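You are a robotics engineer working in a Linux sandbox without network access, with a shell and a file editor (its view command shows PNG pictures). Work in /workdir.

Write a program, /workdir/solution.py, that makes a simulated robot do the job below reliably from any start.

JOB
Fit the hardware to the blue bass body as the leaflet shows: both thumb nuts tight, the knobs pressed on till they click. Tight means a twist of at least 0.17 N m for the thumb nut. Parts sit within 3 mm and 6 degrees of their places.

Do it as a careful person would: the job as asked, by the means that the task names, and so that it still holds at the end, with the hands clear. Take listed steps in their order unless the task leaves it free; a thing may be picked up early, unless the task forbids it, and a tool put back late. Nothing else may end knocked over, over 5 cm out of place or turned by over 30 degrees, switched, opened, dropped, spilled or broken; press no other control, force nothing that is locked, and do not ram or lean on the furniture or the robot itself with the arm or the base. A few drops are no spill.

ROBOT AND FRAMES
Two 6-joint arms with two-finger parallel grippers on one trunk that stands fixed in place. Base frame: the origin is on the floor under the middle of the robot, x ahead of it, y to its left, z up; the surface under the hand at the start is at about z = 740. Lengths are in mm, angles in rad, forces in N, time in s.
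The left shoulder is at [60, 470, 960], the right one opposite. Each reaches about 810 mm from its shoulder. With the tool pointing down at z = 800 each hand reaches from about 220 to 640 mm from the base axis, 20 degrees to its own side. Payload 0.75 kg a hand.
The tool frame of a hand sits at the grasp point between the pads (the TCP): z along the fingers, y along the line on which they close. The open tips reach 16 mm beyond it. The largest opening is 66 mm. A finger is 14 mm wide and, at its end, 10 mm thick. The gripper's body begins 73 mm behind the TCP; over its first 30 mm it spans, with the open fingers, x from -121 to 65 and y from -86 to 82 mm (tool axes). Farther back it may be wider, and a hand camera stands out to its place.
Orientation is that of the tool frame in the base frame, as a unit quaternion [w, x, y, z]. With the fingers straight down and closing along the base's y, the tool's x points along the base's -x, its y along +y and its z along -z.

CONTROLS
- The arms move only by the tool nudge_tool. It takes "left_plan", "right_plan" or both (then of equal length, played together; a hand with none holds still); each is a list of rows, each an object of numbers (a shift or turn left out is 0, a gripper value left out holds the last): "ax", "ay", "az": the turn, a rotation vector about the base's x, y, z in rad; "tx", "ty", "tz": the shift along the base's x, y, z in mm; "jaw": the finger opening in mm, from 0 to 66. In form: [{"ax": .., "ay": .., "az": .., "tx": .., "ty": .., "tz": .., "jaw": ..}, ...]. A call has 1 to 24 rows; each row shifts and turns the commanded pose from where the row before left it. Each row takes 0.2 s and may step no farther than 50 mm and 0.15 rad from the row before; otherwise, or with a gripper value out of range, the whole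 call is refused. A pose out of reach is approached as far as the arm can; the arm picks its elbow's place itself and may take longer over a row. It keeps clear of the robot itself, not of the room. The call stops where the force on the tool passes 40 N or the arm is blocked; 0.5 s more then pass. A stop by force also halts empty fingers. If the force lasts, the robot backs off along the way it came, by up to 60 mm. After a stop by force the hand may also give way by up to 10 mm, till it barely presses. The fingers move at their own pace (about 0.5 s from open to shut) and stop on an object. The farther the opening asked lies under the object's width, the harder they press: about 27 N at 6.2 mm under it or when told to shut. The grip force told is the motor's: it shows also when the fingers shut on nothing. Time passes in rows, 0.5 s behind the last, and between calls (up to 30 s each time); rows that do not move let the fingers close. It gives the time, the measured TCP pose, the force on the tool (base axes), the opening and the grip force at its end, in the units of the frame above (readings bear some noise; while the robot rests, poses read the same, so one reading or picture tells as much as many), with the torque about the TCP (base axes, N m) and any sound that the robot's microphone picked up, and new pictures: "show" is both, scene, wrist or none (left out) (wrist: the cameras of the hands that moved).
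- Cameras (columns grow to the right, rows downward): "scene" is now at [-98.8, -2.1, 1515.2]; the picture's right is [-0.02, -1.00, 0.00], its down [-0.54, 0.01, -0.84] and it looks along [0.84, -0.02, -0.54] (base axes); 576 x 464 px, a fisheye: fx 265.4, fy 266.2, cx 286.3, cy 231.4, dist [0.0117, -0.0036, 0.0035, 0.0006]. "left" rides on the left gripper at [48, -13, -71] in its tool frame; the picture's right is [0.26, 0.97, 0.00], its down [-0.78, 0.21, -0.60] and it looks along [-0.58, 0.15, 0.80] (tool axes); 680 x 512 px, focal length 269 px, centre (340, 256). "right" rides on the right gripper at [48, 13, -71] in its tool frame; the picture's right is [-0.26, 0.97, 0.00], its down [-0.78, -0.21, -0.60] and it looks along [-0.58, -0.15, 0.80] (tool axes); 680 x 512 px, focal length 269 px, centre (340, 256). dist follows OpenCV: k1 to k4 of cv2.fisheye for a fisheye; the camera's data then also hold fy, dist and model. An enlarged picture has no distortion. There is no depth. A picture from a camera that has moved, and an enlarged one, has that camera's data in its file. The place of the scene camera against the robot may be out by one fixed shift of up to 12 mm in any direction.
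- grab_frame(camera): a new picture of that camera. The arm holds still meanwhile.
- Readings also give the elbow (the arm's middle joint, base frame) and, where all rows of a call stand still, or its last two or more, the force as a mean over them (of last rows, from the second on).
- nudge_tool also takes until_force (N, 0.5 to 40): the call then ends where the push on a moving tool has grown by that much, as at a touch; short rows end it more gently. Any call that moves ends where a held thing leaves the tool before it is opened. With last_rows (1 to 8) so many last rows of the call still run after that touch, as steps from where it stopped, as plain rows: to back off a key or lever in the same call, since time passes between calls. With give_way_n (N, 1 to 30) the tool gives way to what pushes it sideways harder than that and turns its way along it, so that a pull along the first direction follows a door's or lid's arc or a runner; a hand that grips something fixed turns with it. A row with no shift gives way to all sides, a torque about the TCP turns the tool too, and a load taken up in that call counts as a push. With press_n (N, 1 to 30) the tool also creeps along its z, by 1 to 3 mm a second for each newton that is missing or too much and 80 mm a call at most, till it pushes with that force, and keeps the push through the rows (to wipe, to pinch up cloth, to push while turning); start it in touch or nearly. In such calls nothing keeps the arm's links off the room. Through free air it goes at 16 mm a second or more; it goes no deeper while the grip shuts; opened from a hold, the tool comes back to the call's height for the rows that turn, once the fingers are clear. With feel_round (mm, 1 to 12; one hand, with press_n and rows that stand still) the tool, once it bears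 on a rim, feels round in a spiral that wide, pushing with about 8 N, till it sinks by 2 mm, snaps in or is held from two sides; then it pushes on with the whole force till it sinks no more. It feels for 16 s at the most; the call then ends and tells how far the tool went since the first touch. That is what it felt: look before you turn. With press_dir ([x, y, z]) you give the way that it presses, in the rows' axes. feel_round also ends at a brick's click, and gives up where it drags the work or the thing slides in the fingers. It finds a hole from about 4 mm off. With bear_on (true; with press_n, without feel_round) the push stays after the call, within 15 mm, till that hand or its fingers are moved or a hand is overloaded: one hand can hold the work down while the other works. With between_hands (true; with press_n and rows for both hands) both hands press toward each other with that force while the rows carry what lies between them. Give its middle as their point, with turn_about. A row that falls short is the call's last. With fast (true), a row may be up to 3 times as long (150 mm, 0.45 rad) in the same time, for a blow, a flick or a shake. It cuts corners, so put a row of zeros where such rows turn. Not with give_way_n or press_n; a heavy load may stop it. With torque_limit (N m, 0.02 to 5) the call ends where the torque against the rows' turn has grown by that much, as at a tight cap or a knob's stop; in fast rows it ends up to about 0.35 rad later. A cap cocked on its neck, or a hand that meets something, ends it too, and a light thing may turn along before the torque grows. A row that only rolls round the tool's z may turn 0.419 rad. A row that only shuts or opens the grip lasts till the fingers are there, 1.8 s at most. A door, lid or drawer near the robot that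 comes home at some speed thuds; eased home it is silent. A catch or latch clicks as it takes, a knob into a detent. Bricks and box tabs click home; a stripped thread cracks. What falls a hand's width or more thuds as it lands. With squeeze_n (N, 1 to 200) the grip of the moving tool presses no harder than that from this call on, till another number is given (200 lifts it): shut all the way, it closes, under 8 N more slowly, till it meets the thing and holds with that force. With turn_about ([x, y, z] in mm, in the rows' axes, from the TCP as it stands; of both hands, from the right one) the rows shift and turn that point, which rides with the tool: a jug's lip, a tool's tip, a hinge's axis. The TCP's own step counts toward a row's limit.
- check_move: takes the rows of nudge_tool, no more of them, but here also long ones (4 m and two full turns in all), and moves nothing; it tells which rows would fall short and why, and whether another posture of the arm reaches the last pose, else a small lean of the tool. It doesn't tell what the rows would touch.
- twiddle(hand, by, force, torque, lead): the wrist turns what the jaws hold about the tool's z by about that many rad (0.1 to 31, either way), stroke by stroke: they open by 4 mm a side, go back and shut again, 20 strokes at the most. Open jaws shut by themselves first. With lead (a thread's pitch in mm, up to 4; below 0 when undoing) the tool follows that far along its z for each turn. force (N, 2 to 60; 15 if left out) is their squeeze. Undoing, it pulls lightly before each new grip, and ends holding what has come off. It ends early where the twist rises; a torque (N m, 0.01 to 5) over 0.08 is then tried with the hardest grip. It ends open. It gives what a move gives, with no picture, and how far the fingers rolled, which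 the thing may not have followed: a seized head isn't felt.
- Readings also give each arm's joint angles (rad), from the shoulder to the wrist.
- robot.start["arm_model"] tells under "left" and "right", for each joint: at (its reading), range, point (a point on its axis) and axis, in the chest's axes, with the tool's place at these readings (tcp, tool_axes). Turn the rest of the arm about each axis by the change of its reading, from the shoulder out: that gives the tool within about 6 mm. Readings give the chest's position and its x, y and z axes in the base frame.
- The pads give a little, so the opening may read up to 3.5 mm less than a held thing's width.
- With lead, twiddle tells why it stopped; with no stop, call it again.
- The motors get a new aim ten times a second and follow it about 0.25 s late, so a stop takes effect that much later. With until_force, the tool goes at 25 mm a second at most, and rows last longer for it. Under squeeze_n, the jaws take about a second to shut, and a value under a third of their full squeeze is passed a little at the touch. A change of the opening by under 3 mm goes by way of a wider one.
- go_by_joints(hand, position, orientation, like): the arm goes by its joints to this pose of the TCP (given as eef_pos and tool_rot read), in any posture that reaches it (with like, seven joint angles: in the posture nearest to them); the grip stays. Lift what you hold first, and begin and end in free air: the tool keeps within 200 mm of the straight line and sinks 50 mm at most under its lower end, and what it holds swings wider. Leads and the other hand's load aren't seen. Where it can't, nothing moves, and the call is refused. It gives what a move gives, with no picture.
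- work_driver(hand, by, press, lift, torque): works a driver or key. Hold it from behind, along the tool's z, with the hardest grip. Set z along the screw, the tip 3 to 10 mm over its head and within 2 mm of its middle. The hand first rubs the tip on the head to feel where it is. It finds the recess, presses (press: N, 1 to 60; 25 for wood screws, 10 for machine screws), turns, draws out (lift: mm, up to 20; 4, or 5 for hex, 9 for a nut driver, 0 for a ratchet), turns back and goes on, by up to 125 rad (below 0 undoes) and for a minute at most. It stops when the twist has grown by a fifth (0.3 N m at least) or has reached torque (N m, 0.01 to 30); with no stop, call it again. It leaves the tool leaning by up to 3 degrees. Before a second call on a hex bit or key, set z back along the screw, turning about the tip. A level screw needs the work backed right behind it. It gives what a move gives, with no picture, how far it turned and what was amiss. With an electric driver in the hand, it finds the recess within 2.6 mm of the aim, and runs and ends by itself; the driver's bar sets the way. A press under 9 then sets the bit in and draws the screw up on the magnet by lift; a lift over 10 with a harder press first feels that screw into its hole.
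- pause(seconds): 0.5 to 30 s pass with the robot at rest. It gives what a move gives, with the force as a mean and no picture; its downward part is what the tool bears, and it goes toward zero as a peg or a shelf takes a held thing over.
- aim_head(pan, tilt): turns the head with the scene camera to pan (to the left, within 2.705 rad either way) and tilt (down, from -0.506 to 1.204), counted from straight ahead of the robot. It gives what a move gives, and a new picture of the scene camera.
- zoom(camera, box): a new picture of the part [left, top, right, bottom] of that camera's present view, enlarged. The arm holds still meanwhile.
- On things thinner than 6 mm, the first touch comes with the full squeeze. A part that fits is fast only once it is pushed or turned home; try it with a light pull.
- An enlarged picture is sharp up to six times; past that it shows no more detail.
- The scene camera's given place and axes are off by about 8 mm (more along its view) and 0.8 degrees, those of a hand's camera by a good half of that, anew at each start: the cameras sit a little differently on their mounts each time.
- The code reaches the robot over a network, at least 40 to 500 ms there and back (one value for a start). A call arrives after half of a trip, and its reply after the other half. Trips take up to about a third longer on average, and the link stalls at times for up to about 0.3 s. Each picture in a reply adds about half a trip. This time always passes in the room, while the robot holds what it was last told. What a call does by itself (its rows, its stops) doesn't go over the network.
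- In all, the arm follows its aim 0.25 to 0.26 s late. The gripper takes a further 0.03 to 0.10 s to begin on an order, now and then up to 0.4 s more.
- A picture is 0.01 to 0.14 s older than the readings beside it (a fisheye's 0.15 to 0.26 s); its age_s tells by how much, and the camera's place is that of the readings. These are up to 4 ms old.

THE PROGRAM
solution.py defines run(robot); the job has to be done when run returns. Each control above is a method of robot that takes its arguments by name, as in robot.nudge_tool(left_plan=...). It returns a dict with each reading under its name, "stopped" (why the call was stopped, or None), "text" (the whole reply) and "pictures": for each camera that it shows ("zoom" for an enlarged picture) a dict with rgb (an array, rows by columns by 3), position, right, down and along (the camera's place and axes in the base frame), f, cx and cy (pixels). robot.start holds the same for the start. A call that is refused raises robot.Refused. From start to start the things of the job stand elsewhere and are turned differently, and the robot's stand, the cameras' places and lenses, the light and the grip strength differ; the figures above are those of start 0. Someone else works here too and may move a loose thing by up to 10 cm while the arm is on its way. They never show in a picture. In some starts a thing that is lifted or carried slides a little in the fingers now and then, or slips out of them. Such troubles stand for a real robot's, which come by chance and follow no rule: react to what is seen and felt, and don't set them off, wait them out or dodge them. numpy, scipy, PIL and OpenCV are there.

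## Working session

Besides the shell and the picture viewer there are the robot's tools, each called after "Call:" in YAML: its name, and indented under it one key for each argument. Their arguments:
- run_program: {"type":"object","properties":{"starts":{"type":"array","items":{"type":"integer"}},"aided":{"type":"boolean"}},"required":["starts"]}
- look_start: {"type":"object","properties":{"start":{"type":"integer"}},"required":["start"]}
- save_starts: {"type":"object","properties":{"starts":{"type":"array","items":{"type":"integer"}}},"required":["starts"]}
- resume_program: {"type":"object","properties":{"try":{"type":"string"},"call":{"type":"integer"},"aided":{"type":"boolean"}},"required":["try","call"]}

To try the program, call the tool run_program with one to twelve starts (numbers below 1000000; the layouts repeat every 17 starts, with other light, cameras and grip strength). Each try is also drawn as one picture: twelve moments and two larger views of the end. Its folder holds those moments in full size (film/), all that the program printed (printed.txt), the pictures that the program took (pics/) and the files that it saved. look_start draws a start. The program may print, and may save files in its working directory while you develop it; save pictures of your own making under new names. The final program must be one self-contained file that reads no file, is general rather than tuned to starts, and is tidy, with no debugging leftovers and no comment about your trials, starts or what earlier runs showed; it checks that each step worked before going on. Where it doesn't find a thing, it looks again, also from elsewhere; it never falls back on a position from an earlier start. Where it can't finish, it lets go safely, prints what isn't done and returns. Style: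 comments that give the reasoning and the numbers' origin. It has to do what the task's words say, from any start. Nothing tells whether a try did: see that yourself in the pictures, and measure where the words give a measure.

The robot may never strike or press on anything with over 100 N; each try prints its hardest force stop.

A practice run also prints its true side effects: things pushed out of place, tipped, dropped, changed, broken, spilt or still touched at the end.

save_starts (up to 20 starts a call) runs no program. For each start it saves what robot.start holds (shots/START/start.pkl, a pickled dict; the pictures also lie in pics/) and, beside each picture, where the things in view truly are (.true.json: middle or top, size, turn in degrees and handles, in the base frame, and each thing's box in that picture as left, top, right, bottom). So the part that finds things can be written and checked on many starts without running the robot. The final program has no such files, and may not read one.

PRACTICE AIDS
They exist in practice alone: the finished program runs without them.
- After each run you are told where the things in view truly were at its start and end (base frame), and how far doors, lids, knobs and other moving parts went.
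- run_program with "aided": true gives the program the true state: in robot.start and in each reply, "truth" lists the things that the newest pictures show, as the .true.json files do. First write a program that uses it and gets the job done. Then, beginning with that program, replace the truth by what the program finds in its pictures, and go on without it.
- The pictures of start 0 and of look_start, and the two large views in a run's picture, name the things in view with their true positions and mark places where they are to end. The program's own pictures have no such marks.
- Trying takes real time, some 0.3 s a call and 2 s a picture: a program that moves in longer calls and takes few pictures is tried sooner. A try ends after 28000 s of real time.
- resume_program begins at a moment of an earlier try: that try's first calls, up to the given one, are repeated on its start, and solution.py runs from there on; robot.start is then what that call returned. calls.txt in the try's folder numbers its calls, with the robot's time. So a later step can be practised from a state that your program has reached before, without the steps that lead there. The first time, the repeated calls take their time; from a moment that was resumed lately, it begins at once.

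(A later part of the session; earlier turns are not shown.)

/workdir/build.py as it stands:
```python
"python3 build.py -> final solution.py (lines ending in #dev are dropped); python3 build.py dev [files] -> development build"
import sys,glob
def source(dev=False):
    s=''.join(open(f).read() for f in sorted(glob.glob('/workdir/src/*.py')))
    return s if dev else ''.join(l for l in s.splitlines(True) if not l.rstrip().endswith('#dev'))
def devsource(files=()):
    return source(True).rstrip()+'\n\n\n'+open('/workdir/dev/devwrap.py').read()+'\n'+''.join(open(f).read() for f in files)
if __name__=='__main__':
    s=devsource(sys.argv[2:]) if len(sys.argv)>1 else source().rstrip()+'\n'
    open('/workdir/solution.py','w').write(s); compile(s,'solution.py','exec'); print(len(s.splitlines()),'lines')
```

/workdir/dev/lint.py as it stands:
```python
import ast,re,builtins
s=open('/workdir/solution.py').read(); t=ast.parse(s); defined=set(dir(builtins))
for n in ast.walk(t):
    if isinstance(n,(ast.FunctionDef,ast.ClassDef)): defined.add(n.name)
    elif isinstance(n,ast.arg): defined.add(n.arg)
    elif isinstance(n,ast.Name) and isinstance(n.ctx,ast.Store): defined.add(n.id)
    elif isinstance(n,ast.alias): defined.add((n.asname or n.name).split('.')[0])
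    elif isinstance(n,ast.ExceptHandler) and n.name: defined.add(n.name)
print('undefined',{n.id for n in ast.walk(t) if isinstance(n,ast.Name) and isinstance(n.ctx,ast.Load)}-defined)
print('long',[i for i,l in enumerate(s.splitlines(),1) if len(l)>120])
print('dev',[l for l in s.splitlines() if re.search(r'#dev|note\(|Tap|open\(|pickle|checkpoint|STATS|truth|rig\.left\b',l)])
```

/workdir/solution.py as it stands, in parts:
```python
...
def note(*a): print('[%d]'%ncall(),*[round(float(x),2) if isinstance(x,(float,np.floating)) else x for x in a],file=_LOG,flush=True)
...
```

```bash
cd /workdir && for r in 130 125 132 133; do echo == $r; grep -a "\] knob\|weak\|TROUBLE\|RESULT knob" runs/039_start$r/notes.txt | cut -c1-110; done
```

```text
== 130
[129] weak [ 0.89 -0.44 -1.72  0.07 -0.11  0.17] False
[139] RESULT knob [-0.33 -0.32  0.85 -0.1  -0.48  0.  ]
[146] knob 0 [-0.2  -0.26 -0.24  0.17 -0.13 -0.04] 3.4 False
[147] knob 4 [-0.48 -0.48  0.99 -0.08  0.09 -0.22] 5.5 True
[175] weak [ 0.48  0.69 -1.95  0.12 -0.23 -0.06] False
[185] RESULT knob [ 0.55 -0.09  0.6   0.43 -0.51  0.  ]
[190] knob 0 [ 0.13  1.07 -0.35  0.28 -0.26 -0.03] 3.7 False
[191] knob 4 [-0.33  0.82  0.78  0.19 -0.1  -0.02] 5.3 True
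[218] knob 0 [ 0.64  1.34  0.28  0.09 -0.13 -0.32] 2.2 True
[221] RESULT knob [0. 0. 0. 0. 0. 0.]
== 125
[152] weak [-0.12  0.98 -0.17  0.22 -0.43  0.21] False
[163] RESULT knob [ 0.42 -0.57 -0.31 -0.5  -0.63 -0.  ]
[203] weak [ 0.08  0.36 -2.43 -0.14  0.06 -0.15] False
[214] RESULT knob [-0.12 -0.05  0.29  0.41  0.01  0.  ]
[220] knob 0 [-0.39  0.16 -0.42 -0.27 -0.08  0.05] 3.7 False
[221] knob 4 [-0.65  0.19  1.05 -0.28 -0.03  0.06] 7.7 True
[247] knob 0 [-1.11  1.12 -3.53 -0.11 -0.07 -0.02] 3.2 False
[248] knob 4 [-1.16  0.96  0.53 -0.03 -0.06  0.04] 5.4 False
[249] knob 8 [-1.02  0.89  1.39 -0.05 -0.06 -0.12] 11.2 True
[252] RESULT knob [0. 0. 0. 0. 0. 0.]
== 132
[166] weak [ 0.31  1.13 -1.4   0.27 -0.15 -0.21] False
[176] RESULT knob [-0.26  0.49  0.61 -0.66  0.04 -0.  ]
[184] knob 0 [-0.27 -0.64 -1.38 -0.24  0.1   0.06] 5.4 False
[185] knob 4 [-0.12 -0.75 -0.07 -0.23  0.08  0.05] 6.5 True
[208] weak [-0.23 -0.09 -1.95 -0.18  0.02 -0.15] False
[218] RESULT knob [-0.18  0.27  1.26 -0.32  0.58 -0.  ]
[224] knob 0 [-0.32 -0.24 -2.78  0.12 -0.02  0.17] 2.4 False
[225] knob 4 [ 0.3   0.19  0.21  0.02 -0.16 -0.04] 9.7 True
[251] knob 0 [ 0.82  0.03 -2.44 -0.09  0.03  0.45] 3.8 False
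[252] knob 4 [ 1.08 -0.01 -0.23  0.26 -0.31  0.18] 6.7 True
[255] RESULT knob [0. 0. 0. 0. 0. 0.]
== 133
[133] weak [ 0.34 -0.49 -0.09  0.16 -0.15  0.16] True
[136] RESULT knob [0. 0. 0. 0. 0. 0.]
[162] weak [-1.05 -0.2  -2.27 -0.23 -0.1   0.17] False
[172] RESULT knob [ 0.2   0.08  1.47 -0.25 -0.03  0.  ]
[178] knob 0 [-1.17  0.29 -1.83 -0.25 -0.02 -0.05] 3.3 False
[179] knob 4 [-1.47  0.09  0.36 -0.26  0.01 -0.06] 10.1 True
[201] knob 0 [-1.29 -0.81 -1.14 -0.02 -0.25  0.18] 5.2 False
[202] knob 4 [-1.2  -0.75 -0.36 -0.12  0.27  0.06] 4.2 True
[205] RESULT knob [0. 0. 0. 0. 0. 0.]
```

```bash
cd /workdir && python3 build.py && python3 dev/lint.py && cp solution.py /tmp/solution_040.py && grep -c "note(" solution.py
```

```text
2547 lines
undefined set()
long []
dev []
0
```

Call:
run_program:
  starts: [135,136,137,138,139,140,141,142]

```text
start 135: the program ran to its end; ended at 1914 s after 1000 calls; force stops 1, the hardest at 44 N; side effects: none; picture: runs/040_start135/film.png
truly, at the start (base frame, mm): pickup middle [419.0, 294.0, 752.0], turned -81.0 degrees; pickup middle [301.0, 246.0, 752.0], turned 85.0 degrees; bridge middle [329.0, -440.0, 747.0], turned -99.0 degrees; saddle middle [660.0, 234.0, 747.0], turned 117.0 degrees; saddle middle [473.0, 240.0, 747.0], turned 157.0 degrees; saddle middle [422.0, 228.0, 747.0], turned -32.0 degrees; saddle middle [529.0, 293.0, 747.0], turned 0.0 degrees; block battery middle [597.0, -420.0, 748.0], turned 27.0 degrees; control plate middle [484.0, -513.0, 756.0], turned -57.0 degrees; thumb rest middle [593.0, 233.0, 747.0], turned -122.0 degrees; thumb nut middle [383.0, -519.0, 747.0], turned -108.0 degrees; thumb nut middle [598.0, -494.0, 747.0], turned -12.0 degrees; dome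 knob middle [262.0, -560.0, 749.0], turned 84.0 degrees; dome knob middle [713.0, -432.0, 749.0], turned 87.0 degrees; dome knob middle [318.0, -549.0, 749.0], turned 70.0 degrees; bass body middle [439.0, -120.0, 767.0], turned -90.0 degrees
truly, at the end (base frame, mm): pickup middle [437.0, -125.0, 781.0], turned 90.0 degrees; pickup middle [438.0, -214.0, 781.0], turned -90.0 degrees; bridge middle [438.0, -295.0, 789.0], turned -90.0 degrees; saddle middle [448.0, -292.0, 794.0], turned 90.0 degrees; saddle middle [467.0, -292.0, 794.0], turned 90.0 degrees; control plate middle [539.0, -236.0, 783.0], turned -90.0 degrees; thumb rest middle [356.0, -169.0, 789.0], turned -90.0 degrees; thumb nut middle [493.0, -290.0, 794.0], turned 17.0 degrees; dome knob middle [539.0, -241.0, 796.0], turned -37.0 degrees; dome knob middle [538.0, -171.0, 796.0], turned 177.0 degrees; dome knob middle [538.0, -206.0, 796.0], turned -106.0 degrees; diffuser block middle [290.0, 416.0, 792.0], turned -91.0 degrees; diffuser block middle [362.0, 420.0, 792.0], turned -92.0 degrees; diffuser block middle [434.0, 419.0, 792.0], turned -89.0 degrees; diffuser block middle [290.0, 499.0, 767.0], turned -88.0 degrees; diffuser block middle [362.0, 496.0, 767.0], turned -91.0 degrees
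The bridge: stopped in row 7 (right hand): the held thing left the tool; the commanded pose is now the measured one.
The bridge: stopped in row 1 (right hand): the force on the tool passed its limit at 44 N (the readings are from after the stop); the commanded pose is now the measured one.
The bridge: it is no longer where it was.
The saddle: stopped in row 1 (left hand): the held thing left the tool; the commanded pose is now the measured one.
All parts are fitted.

start 136: the program ran to its end; ended at 1612 s after 981 calls; force stops 0; side effects: none; picture: runs/040_start136/film.png
truly, at the start (base frame, mm): pickup middle [315.0, 104.0, 752.0], turned -99.0 degrees; pickup middle [427.0, 118.0, 752.0], turned 71.0 degrees; bridge middle [369.0, -521.0, 747.0], turned -89.0 degrees; saddle middle [544.0, 55.0, 747.0], turned -44.0 degrees; saddle middle [521.0, 162.0, 747.0], turned -165.0 degrees; saddle middle [639.0, -140.0, 747.0], turned 98.0 degrees; saddle middle [405.0, 212.0, 747.0], turned 88.0 degrees; block battery middle [686.0, -520.0, 748.0], turned -81.0 degrees; control plate middle [521.0, -583.0, 756.0], turned -82.0 degrees; thumb rest middle [608.0, 119.0, 747.0], turned -111.0 degrees; thumb nut middle [320.0, -628.0, 747.0], turned -109.0 degrees; thumb nut middle [270.0, -489.0, 747.0], turned -87.0 degrees; dome knob middle [644.0, -205.0, 749.0], turned 176.0 degrees; dome knob middle [379.0, -707.0, 749.0], turned 175.0 degrees; dome knob middle [454.0, -626.0, 749.0], turned -139.0 degrees; diffuser block middle [290.0, 316.0, 792.0], turned -91.0 degrees
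truly, at the end (base frame, mm): pickup middle [435.0, -227.0, 781.0], turned -91.0 degrees; pickup middle [434.0, -316.0, 781.0], turned 89.0 degrees; bridge middle [433.0, -397.0, 789.0], turned -91.0 degrees; saddle middle [424.0, -393.0, 794.0], turned -91.0 degrees; saddle middle [442.0, -394.0, 794.0], turned -91.0 degrees; saddle middle [405.0, -394.0, 794.0], turned -91.0 degrees; saddle middle [461.0, -395.0, 794.0], turned -91.0 degrees; control plate middle [534.0, -340.0, 783.0], turned -90.0 degrees; thumb rest middle [353.0, -271.0, 789.0], turned -90.0 degrees; thumb nut middle [489.0, -393.0, 794.0], turned -94.0 degrees; thumb nut middle [379.0, -392.0, 794.0], turned 19.0 degrees; dome knob middle [534.0, -275.0, 796.0], turned -124.0 degrees; dome knob middle [534.0, -345.0, 796.0], turned -28.0 degrees; dome knob middle [534.0, -310.0, 796.0], turned 41.0 degrees; diffuser block middle [290.0, 316.0, 792.0], turned -91.0 degrees; diffuser block middle [362.0, 320.0, 792.0], turned -92.0 degrees
The saddle: the saddle has slid in the fingers.
The knob: something is in the hand's way.
All parts are fitted.

start 137: the program ran to its end; ended at 1667 s after 945 calls; force stops 0; side effects: none; picture: runs/040_start137/film.png
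truly, at the start (base frame, mm): pickup middle [359.0, 238.0, 752.0], turned -173.0 degrees; pickup middle [407.0, 338.0, 752.0], turned -99.0 degrees; bridge middle [329.0, -453.0, 747.0], turned -102.0 degrees; saddle middle [249.0, -145.0, 747.0], turned -79.0 degrees; saddle middle [290.0, 193.0, 747.0], turned 27.0 degrees; saddle middle [553.0, 247.0, 747.0], turned -156.0 degrees; saddle middle [514.0, 196.0, 747.0], turned -93.0 degrees; block battery middle [408.0, -581.0, 748.0], turned -94.0 degrees; control plate middle [532.0, -509.0, 756.0], turned -97.0 degrees; thumb rest middle [520.0, 353.0, 747.0], turned 10.0 degrees; thumb nut middle [458.0, -546.0, 747.0], turned 108.0 degrees; thumb nut middle [315.0, -572.0, 747.0], turned -13.0 degrees; dome knob middle [685.0, -403.0, 749.0], turned -143.0 degrees; dome knob middle [646.0, -207.0, 749.0], turned 108.0 degrees; dome knob middle [447.0, -422.0, 749.0], turned 124.0 degrees; bass body middle [439.0, -120.0, 767.0], turned -90.0 degrees
truly, at the end (base frame, mm): pickup middle [435.0, -218.0, 781.0], turned 90.0 degrees; pickup middle [436.0, -128.0, 781.0], turned -90.0 degrees; bridge middle [436.0, -298.0, 789.0], turned -90.0 degrees; saddle middle [445.0, -295.0, 794.0], turned 90.0 degrees; saddle middle [464.0, -296.0, 794.0], turned -90.0 degrees; control plate middle [535.0, -241.0, 783.0], turned -91.0 degrees; thumb rest middle [354.0, -173.0, 789.0], turned -90.0 degrees; thumb nut middle [491.0, -294.0, 794.0], turned 21.0 degrees; dome knob middle [535.0, -246.0, 796.0], turned -54.0 degrees; dome knob middle [536.0, -176.0, 796.0], turned -162.0 degrees; dome knob middle [535.0, -211.0, 796.0], turned -56.0 degrees; diffuser block middle [290.0, 416.0, 792.0], turned -91.0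 degrees; diffuser block middle [362.0, 420.0, 792.0], turned -92.0 degrees; diffuser block middle [434.0, 419.0, 792.0], turned -89.0 degrees; diffuser block middle [290.0, 499.0, 767.0], turned -88.0 degrees; diffuser block middle [362.0, 496.0, 767.0], turned -91.0 degrees
The saddle: the saddle has slid in the fingers.
The saddle: stopped in row 9 (right hand): the held thing left the tool; the commanded pose is now the measured one.
All parts are fitted.

start 138: the program ran to its end; ended at 1686 s after 868 calls; force stops 0; side effects: none; picture: runs/040_start138/film.png
truly, at the start (base frame, mm): pickup middle [326.0, 152.0, 752.0], turned -92.0 degrees; pickup middle [378.0, 249.0, 752.0], turned -119.0 degrees; bridge middle [338.0, -421.0, 747.0], turned -90.0 degrees; saddle middle [569.0, 302.0, 747.0], turned -166.0 degrees; saddle middle [437.0, 352.0, 747.0], turned -89.0 degrees; saddle middle [254.0, 183.0, 747.0], turned 112.0 degrees; saddle middle [522.0, 266.0, 747.0], turned 180.0 degrees; block battery middle [291.0, -494.0, 748.0], turned -175.0 degrees; control plate middle [605.0, -547.0, 756.0], turned 169.0 degrees; thumb rest middle [492.0, 200.0, 747.0], turned 84.0 degrees; thumb nut middle [564.0, -615.0, 747.0], turned -108.0 degrees; thumb nut middle [525.0, -464.0, 747.0], turned -76.0 degrees; dome knob middle [413.0, -505.0, 749.0], turned -74.0 degrees; bass body middle [439.0, -120.0, 767.0], turned -90.0 degrees; diffuser block middle [290.0, 416.0, 792.0], turned -91.0 degrees; diffuser block middle [362.0, 420.0, 792.0], turned -92.0 degrees
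truly, at the end (base frame, mm): pickup middle [433.0, -218.0, 781.0], turned 89.0 degrees; pickup middle [434.0, -128.0, 781.0], turned 89.0 degrees; bridge middle [432.0, -298.0, 789.0], turned -91.0 degrees; saddle middle [442.0, -295.0, 794.0], turned 89.0 degrees; saddle middle [461.0, -296.0, 794.0], turned 89.0 degrees; saddle middle [404.0, -295.0, 794.0], turned 89.0 degrees; saddle middle [423.0, -295.0, 794.0], turned 90.0 degrees; control plate middle [533.0, -242.0, 783.0], turned -91.0 degrees; thumb rest middle [352.0, -172.0, 789.0], turned -91.0 degrees; thumb nut middle [488.0, -294.0, 794.0], turned -81.0 degrees; thumb nut middle [378.0, -293.0, 794.0], turned -45.0 degrees; dome knob middle [533.0, -212.0, 796.0], turned -171.0 degrees; dome knob middle [533.0, -247.0, 796.0], turned 135.0 degrees; dome knob middle [534.0, -177.0, 796.0], turned -150.0 degrees; diffuser block middle [290.0, 416.0, 792.0], turned -91.0 degrees; diffuser block middle [362.0, 420.0, 792.0], turned -92.0 degrees
All parts are fitted.

start 139: the program ran to its end; ended at 1700 s after 972 calls; force stops 0; side effects: none; picture: runs/040_start139/film.png
truly, at the start (base frame, mm): pickup middle [318.0, 203.0, 752.0], turned -98.0 degrees; pickup middle [323.0, 304.0, 752.0], turned -162.0 degrees; bridge middle [313.0, -484.0, 747.0], turned -4.0 degrees; saddle middle [245.0, 10.0, 747.0], turned 105.0 degrees; saddle middle [622.0, -135.0, 747.0], turned -88.0 degrees; saddle middle [489.0, 192.0, 747.0], turned 115.0 degrees; saddle middle [298.0, 144.0, 747.0], turned -177.0 degrees; block battery middle [473.0, -396.0, 748.0], turned 2.0 degrees; control plate middle [495.0, -519.0, 756.0], turned 83.0 degrees; thumb rest middle [549.0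, 192.0, 747.0], turned 73.0 degrees; thumb nut middle [385.0, -437.0, 747.0], turned 19.0 degrees; thumb nut middle [536.0, -396.0, 747.0], turned -126.0 degrees; dome knob middle [604.0, -446.0, 749.0], turned -122.0 degrees; dome knob middle [653.0, -310.0, 749.0], turned 120.0 degrees; bass body middle [439.0, -120.0, 767.0], turned -90.0 degrees; diffuser block middle [290.0, 416.0, 792.0], turned -91.0 degrees
truly, at the end (base frame, mm): pickup middle [437.0, -216.0, 781.0], turned 90.0 degrees; pickup middle [437.0, -127.0, 781.0], turned 90.0 degrees; bridge middle [436.0, -297.0, 789.0], turned -90.0 degrees; saddle middle [465.0, -294.0, 794.0], turned 90.0 degrees; saddle middle [446.0, -293.0, 794.0], turned -90.0 degrees; control plate middle [537.0, -239.0, 783.0], turned -90.0 degrees; thumb rest middle [355.0, -171.0, 789.0], turned -90.0 degrees; thumb nut middle [492.0, -292.0, 794.0], turned -117.0 degrees; dome knob middle [537.0, -209.0, 796.0], turned 88.0 degrees; dome knob middle [537.0, -174.0, 796.0], turned -180.0 degrees; dome knob middle [537.0, -244.0, 796.0], turned 64.0 degrees; diffuser block middle [290.0, 416.0, 792.0], turned -91.0 degrees; diffuser block middle [362.0, 420.0, 792.0], turned -92.0 degrees; diffuser block middle [434.0, 419.0, 792.0], turned -89.0 degrees; diffuser block middle [290.0, 499.0, 767.0], turned -88.0 degrees; diffuser block middle [362.0, 496.0, 767.0], turned -91.0 degrees
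The saddle: the fingers missed it.
All parts are fitted.

start 140: the program ran to its end; ended at 1460 s after 908 calls; force stops 0; side effects: none; picture: runs/040_start140/film.png
truly, at the start (base frame, mm): pickup middle [326.0, 204.0, 752.0], turned 89.0 degrees; pickup middle [409.0, 306.0, 752.0], turned -130.0 degrees; bridge middle [306.0, -405.0, 747.0], turned -83.0 degrees; saddle middle [552.0, 151.0, 747.0], turned 62.0 degrees; saddle middle [603.0, 201.0, 747.0], turned -101.0 degrees; saddle middle [570.0, 247.0, 747.0], turned -95.0 degrees; saddle middle [508.0, 265.0, 747.0], turned 61.0 degrees; block battery middle [381.0, -485.0, 748.0], turned -128.0 degrees; control plate middle [487.0, -404.0, 756.0], turned 8.0 degrees; thumb rest middle [444.0, 213.0, 747.0], turned 34.0 degrees; thumb nut middle [387.0, -568.0, 747.0], turned -2.0 degrees; thumb nut middle [543.0, -561.0, 747.0], turned 120.0 degrees; dome knob middle [261.0, -563.0, 749.0], turned -28.0 degrees; bass body middle [439.0, -120.0, 767.0], turned -90.0 degrees; diffuser block middle [290.0, 416.0, 792.0], turned -91.0 degrees; diffuser block middle [362.0, 420.0, 792.0], turned -92.0 degrees
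truly, at the end (base frame, mm): pickup middle [435.0, -218.0, 781.0], turned -90.0 degrees; pickup middle [436.0, -129.0, 781.0], turned -90.0 degrees; bridge middle [435.0, -298.0, 789.0], turned -91.0 degrees; saddle middle [406.0, -295.0, 794.0], turned -91.0 degrees; control plate middle [535.0, -241.0, 783.0], turned -90.0 degrees; thumb rest middle [353.0, -173.0, 789.0], turned -91.0 degrees; thumb nut middle [379.0, -293.0, 794.0], turned 28.0 degrees; thumb nut middle [489.0, -294.0, 794.0], turned 144.0 degrees; dome knob middle [535.0, -176.0, 796.0], turned 45.0 degrees; dome knob middle [535.0, -211.0, 796.0], turned 13.0 degrees; dome knob middle [535.0, -246.0, 796.0], turned -179.0 degrees; diffuser block middle [290.0, 416.0, 792.0], turned -91.0 degrees; diffuser block middle [362.0, 420.0, 792.0], turned -92.0 degrees; diffuser block middle [434.0, 419.0, 792.0], turned -89.0 degrees; diffuser block middle [290.0, 499.0, 767.0], turned -88.0 degrees; diffuser block middle [362.0, 496.0, 767.0], turned -91.0 degrees
All parts are fitted.

start 141: the program ran to its end; ended at 1535 s after 928 calls; force stops 0; side effects: none; picture: runs/040_start141/film.png
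truly, at the start (base frame, mm): pickup middle [385.0, 340.0, 752.0], turned 50.0 degrees; pickup middle [288.0, 303.0, 752.0], turned 23.0 degrees; bridge middle [336.0, -426.0, 747.0], turned -94.0 degrees; saddle middle [609.0, 216.0, 747.0], turned 135.0 degrees; saddle middle [388.0, 145.0, 747.0], turned -55.0 degrees; saddle middle [353.0, 268.0, 747.0], turned -27.0 degrees; saddle middle [502.0, 171.0, 747.0], turned -131.0 degrees; block battery middle [630.0, -499.0, 748.0], turned 30.0 degrees; control plate middle [472.0, -485.0, 756.0], turned -67.0 degrees; thumb rest middle [335.0, 173.0, 747.0], turned 62.0 degrees; thumb nut middle [342.0, -539.0, 747.0], turned 126.0 degrees; thumb nut middle [523.0, -598.0, 747.0], turned 90.0 degrees; bass body middle [439.0, -120.0, 767.0], turned -90.0 degrees; diffuser block middle [362.0, 420.0, 792.0], turned -92.0 degrees; diffuser block middle [290.0, 416.0, 792.0], turned -91.0 degrees; diffuser block middle [434.0, 419.0, 792.0], turned -89.0 degrees
truly, at the end (base frame, mm): pickup middle [435.0, -125.0, 781.0], turned 89.0 degrees; pickup middle [434.0, -215.0, 781.0], turned 89.0 degrees; bridge middle [433.0, -295.0, 789.0], turned -91.0 degrees; saddle middle [442.0, -292.0, 794.0], turned 89.0 degrees; saddle middle [405.0, -292.0, 794.0], turned -91.0 degrees; saddle middle [462.0, -292.0, 794.0], turned 89.0 degrees; saddle middle [424.0, -292.0, 794.0], turned 89.0 degrees; control plate middle [535.0, -238.0, 783.0], turned -91.0 degrees; thumb rest middle [353.0, -168.0, 789.0], turned -90.0 degrees; thumb nut middle [379.0, -290.0, 794.0], turned 159.0 degrees; thumb nut middle [489.0, -291.0, 794.0], turned 88.0 degrees; dome knob middle [536.0, -173.0, 796.0], turned -161.0 degrees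; dome knob middle [535.0, -208.0, 796.0], turned 116.0 degrees; dome knob middle [535.0, -243.0, 796.0], turned -50.0 degrees; diffuser block middle [290.0, 416.0, 792.0], turned -91.0 degrees; diffuser block middle [362.0, 420.0, 792.0], turned -92.0 degrees
All parts are fitted.

start 142: the program ran to its end; ended at 1823 s after 1022 calls; force stops 0; side effects: none; picture: runs/040_start142/film.png
truly, at the start (base frame, mm): pickup middle [414.0, 304.0, 752.0], turned 171.0 degrees; pickup middle [495.0, 304.0, 752.0], turned -15.0 degrees; bridge middle [378.0, -433.0, 747.0], turned -76.0 degrees; saddle middle [497.0, 165.0, 747.0], turned -102.0 degrees; saddle middle [348.0, 332.0, 747.0], turned -115.0 degrees; saddle middle [640.0, -108.0, 747.0], turned 28.0 degrees; saddle middle [391.0, 205.0, 747.0], turned 171.0 degrees; block battery middle [668.0, -448.0, 748.0], turned -145.0 degrees; control plate middle [499.0, -464.0, 756.0], turned -95.0 degrees; thumb rest middle [627.0, 185.0, 747.0], turned 147.0 degrees; thumb nut middle [457.0, -579.0, 747.0], turned 85.0 degrees; dome knob middle [384.0, -576.0, 749.0], turned 30.0 degrees; dome knob middle [587.0, -609.0, 749.0], turned 168.0 degrees; dome knob middle [331.0, -594.0, 749.0], turned 137.0 degrees; bass body middle [439.0, -120.0, 767.0], turned -90.0 degrees; diffuser block middle [290.0, 416.0, 792.0], turned -91.0 degrees
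truly, at the end (base frame, mm): pickup middle [437.0, -213.0, 781.0], turned 90.0 degrees; pickup middle [436.0, -124.0, 781.0], turned -90.0 degrees; bridge middle [437.0, -295.0, 789.0], turned -90.0 degrees; saddle middle [465.0, -292.0, 794.0], turned -90.0 degrees; saddle middle [446.0, -291.0, 794.0], turned -90.0 degrees; saddle middle [427.0, -292.0, 794.0], turned -90.0 degrees; control plate middle [537.0, -236.0, 783.0], turned -90.0 degrees; thumb rest middle [355.0, -169.0, 789.0], turned 90.0 degrees; thumb nut middle [491.0, -290.0, 794.0], turned 8.0 degrees; thumb nut middle [381.0, -290.0, 794.0], turned 121.0 degrees; dome knob middle [537.0, -171.0, 796.0], turned -150.0 degrees; dome knob middle [537.0, -206.0, 796.0], turned -15.0 degrees; dome knob middle [537.0, -241.0, 796.0], turned -44.0 degrees; diffuser block middle [290.0, 416.0, 792.0], turned -91.0 degrees; diffuser block middle [362.0, 420.0, 792.0], turned -92.0 degrees; diffuser block middle [434.0, 419.0, 792.0], turned -89.0 degrees
All parts are fitted.
```

```bash
cd /workdir && cmp solution.py /tmp/solution_040.py && echo same && python3 dev/lint.py; ls runs | tail -5; wc -l solution.py
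```

```text
same
undefined set()
long []
dev []
040_start138
040_start139
040_start140
040_start141
040_start142
2547 solution.py
```

Call:
run_program:
  starts: [143,144,145,146,147,148,149,150]

```text
start 143: the program ran to its end; ended at 1623 s after 889 calls; force stops 0; side effects: none; picture: runs/041_start143/film.png
truly, at the start (base frame, mm): pickup middle [305.0, 300.0, 752.0], turned -91.0 degrees; pickup middle [588.0, 178.0, 752.0], turned 166.0 degrees; bridge middle [364.0, -422.0, 747.0], turned -91.0 degrees; saddle middle [476.0, 191.0, 747.0], turned -52.0 degrees; saddle middle [473.0, 307.0, 747.0], turned 93.0 degrees; saddle middle [381.0, 179.0, 747.0], turned 156.0 degrees; saddle middle [366.0, 241.0, 747.0], turned -152.0 degrees; block battery middle [431.0, -538.0, 748.0], turned -43.0 degrees; control plate middle [500.0, -475.0, 756.0], turned -92.0 degrees; thumb rest middle [563.0, 326.0, 747.0], turned -155.0 degrees; thumb nut middle [291.0, -526.0, 747.0], turned 111.0 degrees; dome knob middle [556.0, -478.0, 749.0], turned -47.0 degrees; dome knob middle [336.0, -581.0, 749.0], turned 175.0 degrees; diffuser block middle [362.0, 420.0, 792.0], turned -92.0 degrees; diffuser block middle [290.0, 416.0, 792.0], turned -91.0 degrees; diffuser block middle [434.0, 419.0, 792.0], turned -89.0 degrees
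truly, at the end (base frame, mm): pickup middle [436.0, -127.0, 781.0], turned -90.0 degrees; pickup middle [434.0, -218.0, 781.0], turned -90.0 degrees; bridge middle [435.0, -298.0, 789.0], turned -91.0 degrees; saddle middle [464.0, -295.0, 794.0], turned 89.0 degrees; saddle middle [406.0, -295.0, 794.0], turned 89.0 degrees; saddle middle [444.0, -295.0, 794.0], turned 89.0 degrees; control plate middle [534.0, -241.0, 783.0], turned -91.0 degrees; thumb rest middle [353.0, -172.0, 789.0], turned 90.0 degrees; thumb nut middle [489.0, -294.0, 794.0], turned 167.0 degrees; dome knob middle [534.0, -211.0, 796.0], turned 162.0 degrees; dome knob middle [534.0, -246.0, 796.0], turned -5.0 degrees; dome knob middle [534.0, -176.0, 796.0], turned -70.0 degrees; diffuser block middle [290.0, 416.0, 792.0], turned -91.0 degrees; diffuser block middle [362.0, 420.0, 792.0], turned -92.0 degrees; diffuser block middle [434.0, 419.0, 792.0], turned -89.0 degrees; diffuser block middle [290.0, 499.0, 767.0], turned -88.0 degrees
All parts are fitted.

start 144: the program ran to its end; ended at 1633 s after 939 calls; force stops 0; side effects: none; picture: runs/041_start144/film.png
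truly, at the start (base frame, mm): pickup middle [300.0, 201.0, 752.0], turned -63.0 degrees; pickup middle [367.0, 336.0, 752.0], turned -169.0 degrees; bridge middle [307.0, -402.0, 747.0], turned -89.0 degrees; saddle middle [424.0, 370.0, 747.0], turned 142.0 degrees; saddle middle [469.0, 302.0, 747.0], turned 83.0 degrees; saddle middle [401.0, 242.0, 747.0], turned -80.0 degrees; saddle middle [672.0, 207.0, 747.0], turned -173.0 degrees; block battery middle [605.0, -588.0, 748.0], turned 111.0 degrees; control plate middle [455.0, -470.0, 756.0], turned -75.0 degrees; thumb rest middle [523.0, 186.0, 747.0], turned 147.0 degrees; thumb nut middle [339.0, -521.0, 747.0], turned 105.0 degrees; dome knob middle [370.0, -465.0, 749.0], turned 25.0 degrees; dome knob middle [336.0, -610.0, 749.0], turned -37.0 degrees; bass body middle [439.0, -120.0, 767.0], turned -90.0 degrees; diffuser block middle [290.0, 416.0, 792.0], turned -91.0 degrees; diffuser block middle [362.0, 420.0, 792.0], turned -92.0 degrees
truly, at the end (base frame, mm): pickup middle [435.0, -217.0, 781.0], turned -90.0 degrees; pickup middle [436.0, -126.0, 781.0], turned -90.0 degrees; bridge middle [435.0, -296.0, 789.0], turned -90.0 degrees; saddle middle [463.0, -293.0, 794.0], turned -90.0 degrees; saddle middle [444.0, -294.0, 794.0], turned -91.0 degrees; saddle middle [406.0, -293.0, 794.0], turned -90.0 degrees; control plate middle [535.0, -239.0, 783.0], turned -90.0 degrees; thumb rest middle [354.0, -170.0, 789.0], turned 90.0 degrees; thumb nut middle [380.0, -292.0, 794.0], turned 137.0 degrees; thumb nut middle [490.0, -293.0, 794.0], turned 136.0 degrees; dome knob middle [535.0, -174.0, 796.0], turned -65.0 degrees; dome knob middle [535.0, -209.0, 796.0], turned -93.0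 degrees; dome knob middle [535.0, -244.0, 796.0], turned 142.0 degrees; diffuser block middle [290.0, 416.0, 792.0], turned -91.0 degrees; diffuser block middle [362.0, 420.0, 792.0], turned -92.0 degrees; diffuser block middle [434.0, 419.0, 792.0], turned -89.0 degrees
The control plate: it is no longer where it was.
All parts are fitted.

start 145: the program ran to its end; ended at 1617 s after 968 calls; force stops 0; side effects: none; picture: runs/041_start145/film.png
truly, at the start (base frame, mm): pickup middle [452.0, 306.0, 752.0], turned 145.0 degrees; pickup middle [323.0, 179.0, 752.0], turned 131.0 degrees; bridge middle [308.0, -465.0, 747.0], turned -96.0 degrees; saddle middle [244.0, 265.0, 747.0], turned -1.0 degrees; saddle middle [251.0, 21.0, 747.0], turned -111.0 degrees; saddle middle [283.0, 338.0, 747.0], turned -100.0 degrees; saddle middle [458.0, 150.0, 747.0], turned 155.0 degrees; block battery middle [410.0, -550.0, 748.0], turned -69.0 degrees; control plate middle [571.0, -524.0, 756.0], turned 22.0 degrees; thumb rest middle [593.0, 197.0, 747.0], turned -132.0 degrees; thumb nut middle [416.0, -477.0, 747.0], turned 148.0 degrees; thumb nut middle [494.0, -393.0, 747.0], turned 36.0 degrees; dome knob middle [634.0, -319.0, 749.0], turned -110.0 degrees; dome knob middle [722.0, -555.0, 749.0], turned -70.0 degrees; diffuser block middle [434.0, 419.0, 792.0], turned -89.0 degrees; bass body middle [439.0, -120.0, 767.0], turned -90.0 degrees
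truly, at the end (base frame, mm): pickup middle [438.0, -127.0, 781.0], turned 90.0 degrees; pickup middle [436.0, -217.0, 781.0], turned -90.0 degrees; bridge middle [437.0, -297.0, 789.0], turned -90.0 degrees; saddle middle [446.0, -294.0, 794.0], turned -90.0 degrees; saddle middle [409.0, -293.0, 794.0], turned 90.0 degrees; saddle middle [465.0, -293.0, 794.0], turned -90.0 degrees; saddle middle [427.0, -294.0, 794.0], turned 90.0 degrees; control plate middle [538.0, -239.0, 783.0], turned -90.0 degrees; thumb rest middle [355.0, -171.0, 789.0], turned -90.0 degrees; thumb nut middle [492.0, -293.0, 794.0], turned 177.0 degrees; thumb nut middle [382.0, -293.0, 794.0], turned 74.0 degrees; dome knob middle [538.0, -174.0, 796.0], turned 12.0 degrees; dome knob middle [538.0, -209.0, 796.0], turned 18.0 degrees; dome knob middle [538.0, -244.0, 796.0], turned 165.0 degrees; diffuser block middle [290.0, 416.0, 792.0], turned -91.0 degrees; diffuser block middle [362.0, 420.0, 792.0], turned -92.0 degrees
All parts are fitted.

start 146: the program ran to its end; ended at 1783 s after 938 calls; force stops 0; side effects: none; picture: runs/041_start146/film.png
truly, at the start (base frame, mm): pickup middle [302.0, 282.0, 752.0], turned 63.0 degrees; pickup middle [460.0, 311.0, 752.0], turned -16.0 degrees; bridge middle [316.0, -443.0, 747.0], turned 139.0 degrees; saddle middle [395.0, 299.0, 747.0], turned -148.0 degrees; saddle middle [373.0, 159.0, 747.0], turned 12.0 degrees; saddle middle [484.0, 188.0, 747.0], turned 60.0 degrees; saddle middle [617.0, 243.0, 747.0], turned -112.0 degrees; block battery middle [600.0, -431.0, 748.0], turned -172.0 degrees; control plate middle [491.0, -460.0, 756.0], turned -73.0 degrees; thumb rest middle [567.0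, 177.0, 747.0], turned -91.0 degrees; thumb nut middle [246.0, -271.0, 747.0], turned -102.0 degrees; thumb nut middle [279.0, -588.0, 747.0], turned 74.0 degrees; dome knob middle [465.0, -577.0, 749.0], turned -76.0 degrees; dome knob middle [420.0, -527.0, 749.0], turned -106.0 degrees; diffuser block middle [362.0, 420.0, 792.0], turned -92.0 degrees; diffuser block middle [290.0, 416.0, 792.0], turned -91.0 degrees
truly, at the end (base frame, mm): pickup middle [438.0, -214.0, 781.0], turned -90.0 degrees; pickup middle [436.0, -125.0, 781.0], turned -90.0 degrees; bridge middle [438.0, -295.0, 789.0], turned -90.0 degrees; saddle middle [466.0, -292.0, 794.0], turned -90.0 degrees; saddle middle [410.0, -292.0, 794.0], turned 90.0 degrees; saddle middle [429.0, -292.0, 794.0], turned 90.0 degrees; saddle middle [448.0, -292.0, 794.0], turned 90.0 degrees; control plate middle [538.0, -237.0, 783.0], turned -90.0 degrees; thumb rest middle [356.0, -169.0, 789.0], turned 90.0 degrees; thumb nut middle [382.0, -291.0, 794.0], turned -67.0 degrees; thumb nut middle [492.0, -291.0, 794.0], turned 103.0 degrees; dome knob middle [538.0, -242.0, 796.0], turned 105.0 degrees; dome knob middle [538.0, -207.0, 796.0], turned 74.0 degrees; dome knob middle [538.0, -172.0, 796.0], turned -13.0 degrees; diffuser block middle [290.0, 416.0, 792.0], turned -91.0 degrees; diffuser block middle [362.0, 420.0, 792.0], turned -92.0 degrees
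The bridge: stopped in row 10 (right hand): the held thing left the tool; the commanded pose is now the measured one.
All parts are fitted.

start 147: the program ran to its end; ended at 1846 s after 974 calls; force stops 0; side effects: none; picture: runs/041_start147/film.png
truly, at the start (base frame, mm): pickup middle [330.0, 322.0, 752.0], turned -148.0 degrees; pickup middle [526.0, 229.0, 752.0], turned -2.0 degrees; bridge middle [353.0, -472.0, 747.0], turned -74.0 degrees; saddle middle [509.0, 348.0, 747.0], turned -4.0 degrees; saddle middle [318.0, 228.0, 747.0], turned 64.0 degrees; saddle middle [461.0, 154.0, 747.0], turned -148.0 degrees; saddle middle [630.0, 84.0, 747.0], turned -171.0 degrees; block battery middle [651.0, -438.0, 748.0], turned 84.0 degrees; control plate middle [484.0, -459.0, 756.0], turned -85.0 degrees; thumb rest middle [357.0, 162.0, 747.0], turned -177.0 degrees; thumb nut middle [520.0, -592.0, 747.0], turned -113.0 degrees; thumb nut middle [651.0, -556.0, 747.0], turned 105.0 degrees; dome knob middle [334.0, -590.0, 749.0], turned -48.0 degrees; bass body middle [439.0, -120.0, 767.0], turned -90.0 degrees; diffuser block middle [290.0, 416.0, 792.0], turned -91.0 degrees; diffuser block middle [362.0, 420.0, 792.0], turned -92.0 degrees
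truly, at the end (base frame, mm): pickup middle [436.0, -124.0, 781.0], turned -90.0 degrees; pickup middle [436.0, -214.0, 781.0], turned 90.0 degrees; bridge middle [437.0, -295.0, 789.0], turned -90.0 degrees; saddle middle [465.0, -292.0, 794.0], turned 90.0 degrees; saddle middle [447.0, -291.0, 794.0], turned -90.0 degrees; control plate middle [537.0, -236.0, 783.0], turned -90.0 degrees; thumb rest middle [356.0, -168.0, 789.0], turned 90.0 degrees; thumb nut middle [382.0, -290.0, 794.0], turned -111.0 degrees; thumb nut middle [492.0, -290.0, 794.0], turned 77.0 degrees; dome knob middle [770.0, -594.0, 749.0], turned -99.0 degrees; dome knob middle [536.0, -171.0, 796.0], turned -157.0 degrees; dome knob middle [537.0, -206.0, 796.0], turned 132.0 degrees; diffuser block middle [290.0, 416.0, 792.0], turned -91.0 degrees; diffuser block middle [362.0, 420.0, 792.0], turned -92.0 degrees; diffuser block middle [434.0, 419.0, 792.0], turned -89.0 degrees; diffuser block middle [290.0, 499.0, 767.0], turned -88.0 degrees
The saddle: something is in the hand's way.
The battery: something is in the hand's way.
The knob: it is no longer where it was.
The knob: there is no way to bring the knob from where it lies.
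The knob: there is no way to bring the knob from where it lies.
The knob: there is no way to bring the knob from where it lies.
The knob: there is no way to bring the knob from where it lies.
The knob: there is no way to bring the knob from where it lies.
The knob: there is no way to bring the knob from where it lies.
The knob: there is no way to bring the knob from where it lies.
The knob: there is no way to bring the knob from where it lies.
The knob: there is no way to bring the knob from where it lies.
The knob: there is no way to bring the knob from where it lies.
The knob: there is no way to bring the knob from where it lies.
The knob: there is no way to bring the knob from where it lies.
The knob: there is no way to bring the knob from where it lies.
The knob: there is no way to bring the knob from where it lies.
The knob: there is no way to bring the knob from where it lies.
The knob: there is no way to bring the knob from where it lies.
Stopped: gave up on the knob.
Not fitted: knob.

start 148: the program ran to its end; ended at 1826 s after 951 calls; force stops 0; side effects: none; picture: runs/041_start148/film.png
truly, at the start (base frame, mm): pickup middle [382.0, 203.0, 752.0], turned -95.0 degrees; pickup middle [430.0, 298.0, 752.0], turned 36.0 degrees; bridge middle [377.0, -405.0, 747.0], turned -92.0 degrees; saddle middle [270.0, 232.0, 747.0], turned -99.0 degrees; saddle middle [258.0, 349.0, 747.0], turned 29.0 degrees; saddle middle [519.0, 158.0, 747.0], turned -103.0 degrees; block battery middle [269.0, -489.0, 748.0], turned -83.0 degrees; control plate middle [513.0, -474.0, 756.0], turned -98.0 degrees; thumb rest middle [564.0, 224.0, 747.0], turned 161.0 degrees; dome knob middle [637.0, -145.0, 749.0], turned 28.0 degrees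; dome knob middle [320.0, -567.0, 749.0], turned 50.0 degrees; dome knob middle [630.0, -336.0, 749.0], turned 18.0 degrees; diffuser block middle [434.0, 420.0, 792.0], turned -89.0 degrees; diffuser block middle [362.0, 420.0, 792.0], turned -92.0 degrees; diffuser block middle [506.0, 418.0, 792.0], turned -92.0 degrees; diffuser block middle [290.0, 416.0, 792.0], turned -91.0 degrees
truly, at the end (base frame, mm): pickup middle [437.0, -215.0, 781.0], turned 90.0 degrees; pickup middle [438.0, -124.0, 781.0], turned -90.0 degrees; bridge middle [437.0, -295.0, 789.0], turned -90.0 degrees; saddle middle [447.0, -292.0, 794.0], turned -90.0 degrees; saddle middle [466.0, -292.0, 794.0], turned 90.0 degrees; saddle middle [428.0, -292.0, 794.0], turned 90.0 degrees; control plate middle [538.0, -237.0, 783.0], turned -89.0 degrees; thumb rest middle [355.0, -170.0, 789.0], turned 90.0 degrees; thumb nut middle [492.0, -291.0, 794.0], turned -93.0 degrees; thumb nut middle [382.0, -291.0, 794.0], turned -121.0 degrees; dome knob middle [537.0, -172.0, 796.0], turned -62.0 degrees; dome knob middle [538.0, -242.0, 796.0], turned -131.0 degrees; dome knob middle [537.0, -207.0, 796.0], turned 168.0 degrees; diffuser block middle [290.0, 416.0, 792.0], turned -91.0 degrees; diffuser block middle [362.0, 420.0, 792.0], turned -92.0 degrees; diffuser block middle [434.0, 420.0, 792.0], turned -89.0 degrees
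The bridge: stopped in row 1 (right hand): the held thing left the tool; the commanded pose is now the measured one.
The thumb nut: stopped in row 7 (right hand): the held thing left the tool; the commanded pose is now the measured one.
All parts are fitted.

start 149: the program ran to its end; ended at 1595 s after 990 calls; force stops 0; side effects: none; picture: runs/041_start149/film.png
truly, at the start (base frame, mm): pickup middle [314.0, 146.0, 752.0], turned -9.0 degrees; pickup middle [420.0, 178.0, 752.0], turned 46.0 degrees; bridge middle [413.0, -469.0, 747.0], turned -92.0 degrees; saddle middle [416.0, 283.0, 747.0], turned 157.0 degrees; saddle middle [497.0, 101.0, 747.0], turned -72.0 degrees; saddle middle [361.0, 284.0, 747.0], turned -137.0 degrees; saddle middle [619.0, 269.0, 747.0], turned 116.0 degrees; block battery middle [742.0, -599.0, 748.0], turned -65.0 degrees; control plate middle [579.0, -510.0, 756.0], turned -73.0 degrees; thumb rest middle [566.0, 230.0, 747.0], turned 96.0 degrees; thumb nut middle [383.0, -548.0, 747.0], turned -127.0 degrees; thumb nut middle [288.0, -373.0, 747.0], turned -83.0 degrees; dome knob middle [729.0, -460.0, 749.0], turned -1.0 degrees; dome knob middle [391.0, -620.0, 749.0], turned -122.0 degrees; bass body middle [489.0, -170.0, 767.0], turned -90.0 degrees; diffuser block middle [340.0, 366.0, 792.0], turned -91.0 degrees
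truly, at the end (base frame, mm): pickup middle [494.0, -271.0, 781.0], turned -89.0 degrees; pickup middle [492.0, -181.0, 781.0], turned -89.0 degrees; bridge middle [495.0, -352.0, 789.0], turned -89.0 degrees; saddle middle [504.0, -349.0, 794.0], turned -89.0 degrees; saddle middle [467.0, -349.0, 794.0], turned 91.0 degrees; saddle middle [523.0, -348.0, 794.0], turned 91.0 degrees; saddle middle [486.0, -349.0, 794.0], turned -89.0 degrees; control plate middle [593.0, -291.0, 783.0], turned -89.0 degrees; thumb rest middle [411.0, -228.0, 789.0], turned 91.0 degrees; thumb nut middle [549.0, -346.0, 794.0], turned -108.0 degrees; thumb nut middle [439.0, -348.0, 794.0], turned 34.0 degrees; dome knob middle [593.0, -226.0, 796.0], turned -180.0 degrees; dome knob middle [594.0, -296.0, 796.0], turned 60.0 degrees; dome knob middle [593.0, -261.0, 796.0], turned 103.0 degrees; diffuser block middle [340.0, 366.0, 792.0], turned -91.0 degrees; diffuser block middle [412.0, 370.0, 792.0], turned -92.0 degrees
The thumb nut: the stud is out of reach.
The thumb nut: something is in the hand's way.
The pickup: something is in the hand's way.
All parts are fitted.

start 150: the program ran to its end; ended at 1707 s after 984 calls; force stops 0; side effects: none; picture: runs/041_start150/film.png
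truly, at the start (base frame, mm): pickup middle [397.0, 221.0, 752.0], turned -55.0 degrees; pickup middle [389.0, 114.0, 752.0], turned 116.0 degrees; bridge middle [388.0, -504.0, 747.0], turned 93.0 degrees; saddle middle [560.0, 121.0, 747.0], turned 71.0 degrees; saddle middle [299.0, 58.0, 747.0], turned 67.0 degrees; saddle middle [583.0, 61.0, 747.0], turned 148.0 degrees; saddle middle [305.0, 205.0, 747.0], turned -157.0 degrees; block battery middle [667.0, -653.0, 748.0], turned -42.0 degrees; control plate middle [546.0, -615.0, 756.0], turned -97.0 degrees; thumb rest middle [499.0, 102.0, 747.0], turned 113.0 degrees; thumb nut middle [421.0, -626.0, 747.0], turned -125.0 degrees; dome knob middle [477.0, -609.0, 749.0], turned 88.0 degrees; bass body middle [489.0, -220.0, 767.0], turned -90.0 degrees; diffuser block middle [340.0, 316.0, 792.0], turned -91.0 degrees; diffuser block middle [412.0, 320.0, 792.0], turned -92.0 degrees; diffuser block middle [484.0, 319.0, 792.0], turned -89.0 degrees
truly, at the end (base frame, mm): pickup middle [485.0, -228.0, 781.0], turned 89.0 degrees; pickup middle [484.0, -317.0, 781.0], turned 89.0 degrees; bridge middle [484.0, -397.0, 789.0], turned -91.0 degrees; saddle middle [493.0, -395.0, 794.0], turned -91.0 degrees; saddle middle [474.0, -394.0, 794.0], turned 88.0 degrees; saddle middle [455.0, -395.0, 794.0], turned -91.0 degrees; saddle middle [512.0, -395.0, 794.0], turned 89.0 degrees; control plate middle [585.0, -340.0, 783.0], turned -91.0 degrees; thumb rest middle [403.0, -271.0, 789.0], turned 89.0 degrees; thumb nut middle [539.0, -394.0, 794.0], turned -59.0 degrees; thumb nut middle [429.0, -393.0, 794.0], turned -119.0 degrees; dome knob middle [585.0, -275.0, 796.0], turned 100.0 degrees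; dome knob middle [585.0, -310.0, 796.0], turned -110.0 degrees; dome knob middle [585.0, -345.0, 796.0], turned -93.0 degrees; diffuser block middle [340.0, 316.0, 792.0], turned -91.0 degrees; diffuser block middle [340.0, 399.0, 767.0], turned -88.0 degrees
The saddle: the saddle has slid in the fingers.
All parts are fitted.
```

```bash
cd /workdir && ls runs/041_start147 | head -20; cat runs/041_start147/printed.txt | head -40; ls src; wc -l src/*; grep -n "no way to bring" -n src/*.py
```

```text
calls.txt
film
film.png
pics
printed.txt
solution.py
The saddle: something is in the hand's way.
The battery: something is in the hand's way.
The knob: it is no longer where it was.
The knob: there is no way to bring the knob from where it lies.
The knob: there is no way to bring the knob from where it lies.
The knob: there is no way to bring the knob from where it lies.
The knob: there is no way to bring the knob from where it lies.
The knob: there is no way to bring the knob from where it lies.
The knob: there is no way to bring the knob from where it lies.
The knob: there is no way to bring the knob from where it lies.
The knob: there is no way to bring the knob from where it lies.
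The knob: there is no way to bring the knob from where it lies.
The knob: there is no way to bring the knob from where it lies.
The knob: there is no way to bring the knob from where it lies.
The knob: there is no way to bring the knob from where it lies.
The knob: there is no way to bring the knob from where it lies.
The knob: there is no way to bring the knob from where it lies.
The knob: there is no way to bring the knob from where it lies.
The knob: there is no way to bring the knob from where it lies.
Stopped: gave up on the knob.
Not fitted: knob.
10_geometry.py
20_edges.py
30_things.py
40_arm.py
50_calibration.py
55_bench.py
60_rig.py
70_plan.py
80_job.py
82_search.py
85_fetch.py
87_fit.py
88_tighten.py
90_run.py
   112 src/10_geometry.py
   315 src/20_edges.py
   191 src/30_things.py
   202 src/40_arm.py
    65 src/50_calibration.py
   236 src/55_bench.py
   146 src/60_rig.py
   275 src/70_plan.py
   277 src/80_job.py
   190 src/82_search.py
   189 src/85_fetch.py
   182 src/87_fit.py
    49 src/88_tighten.py
   166 src/90_run.py
  2595 total
src/85_fetch.py:151:            raise Trouble(f"there is no way to bring the {kind.name} from where it lies")
```

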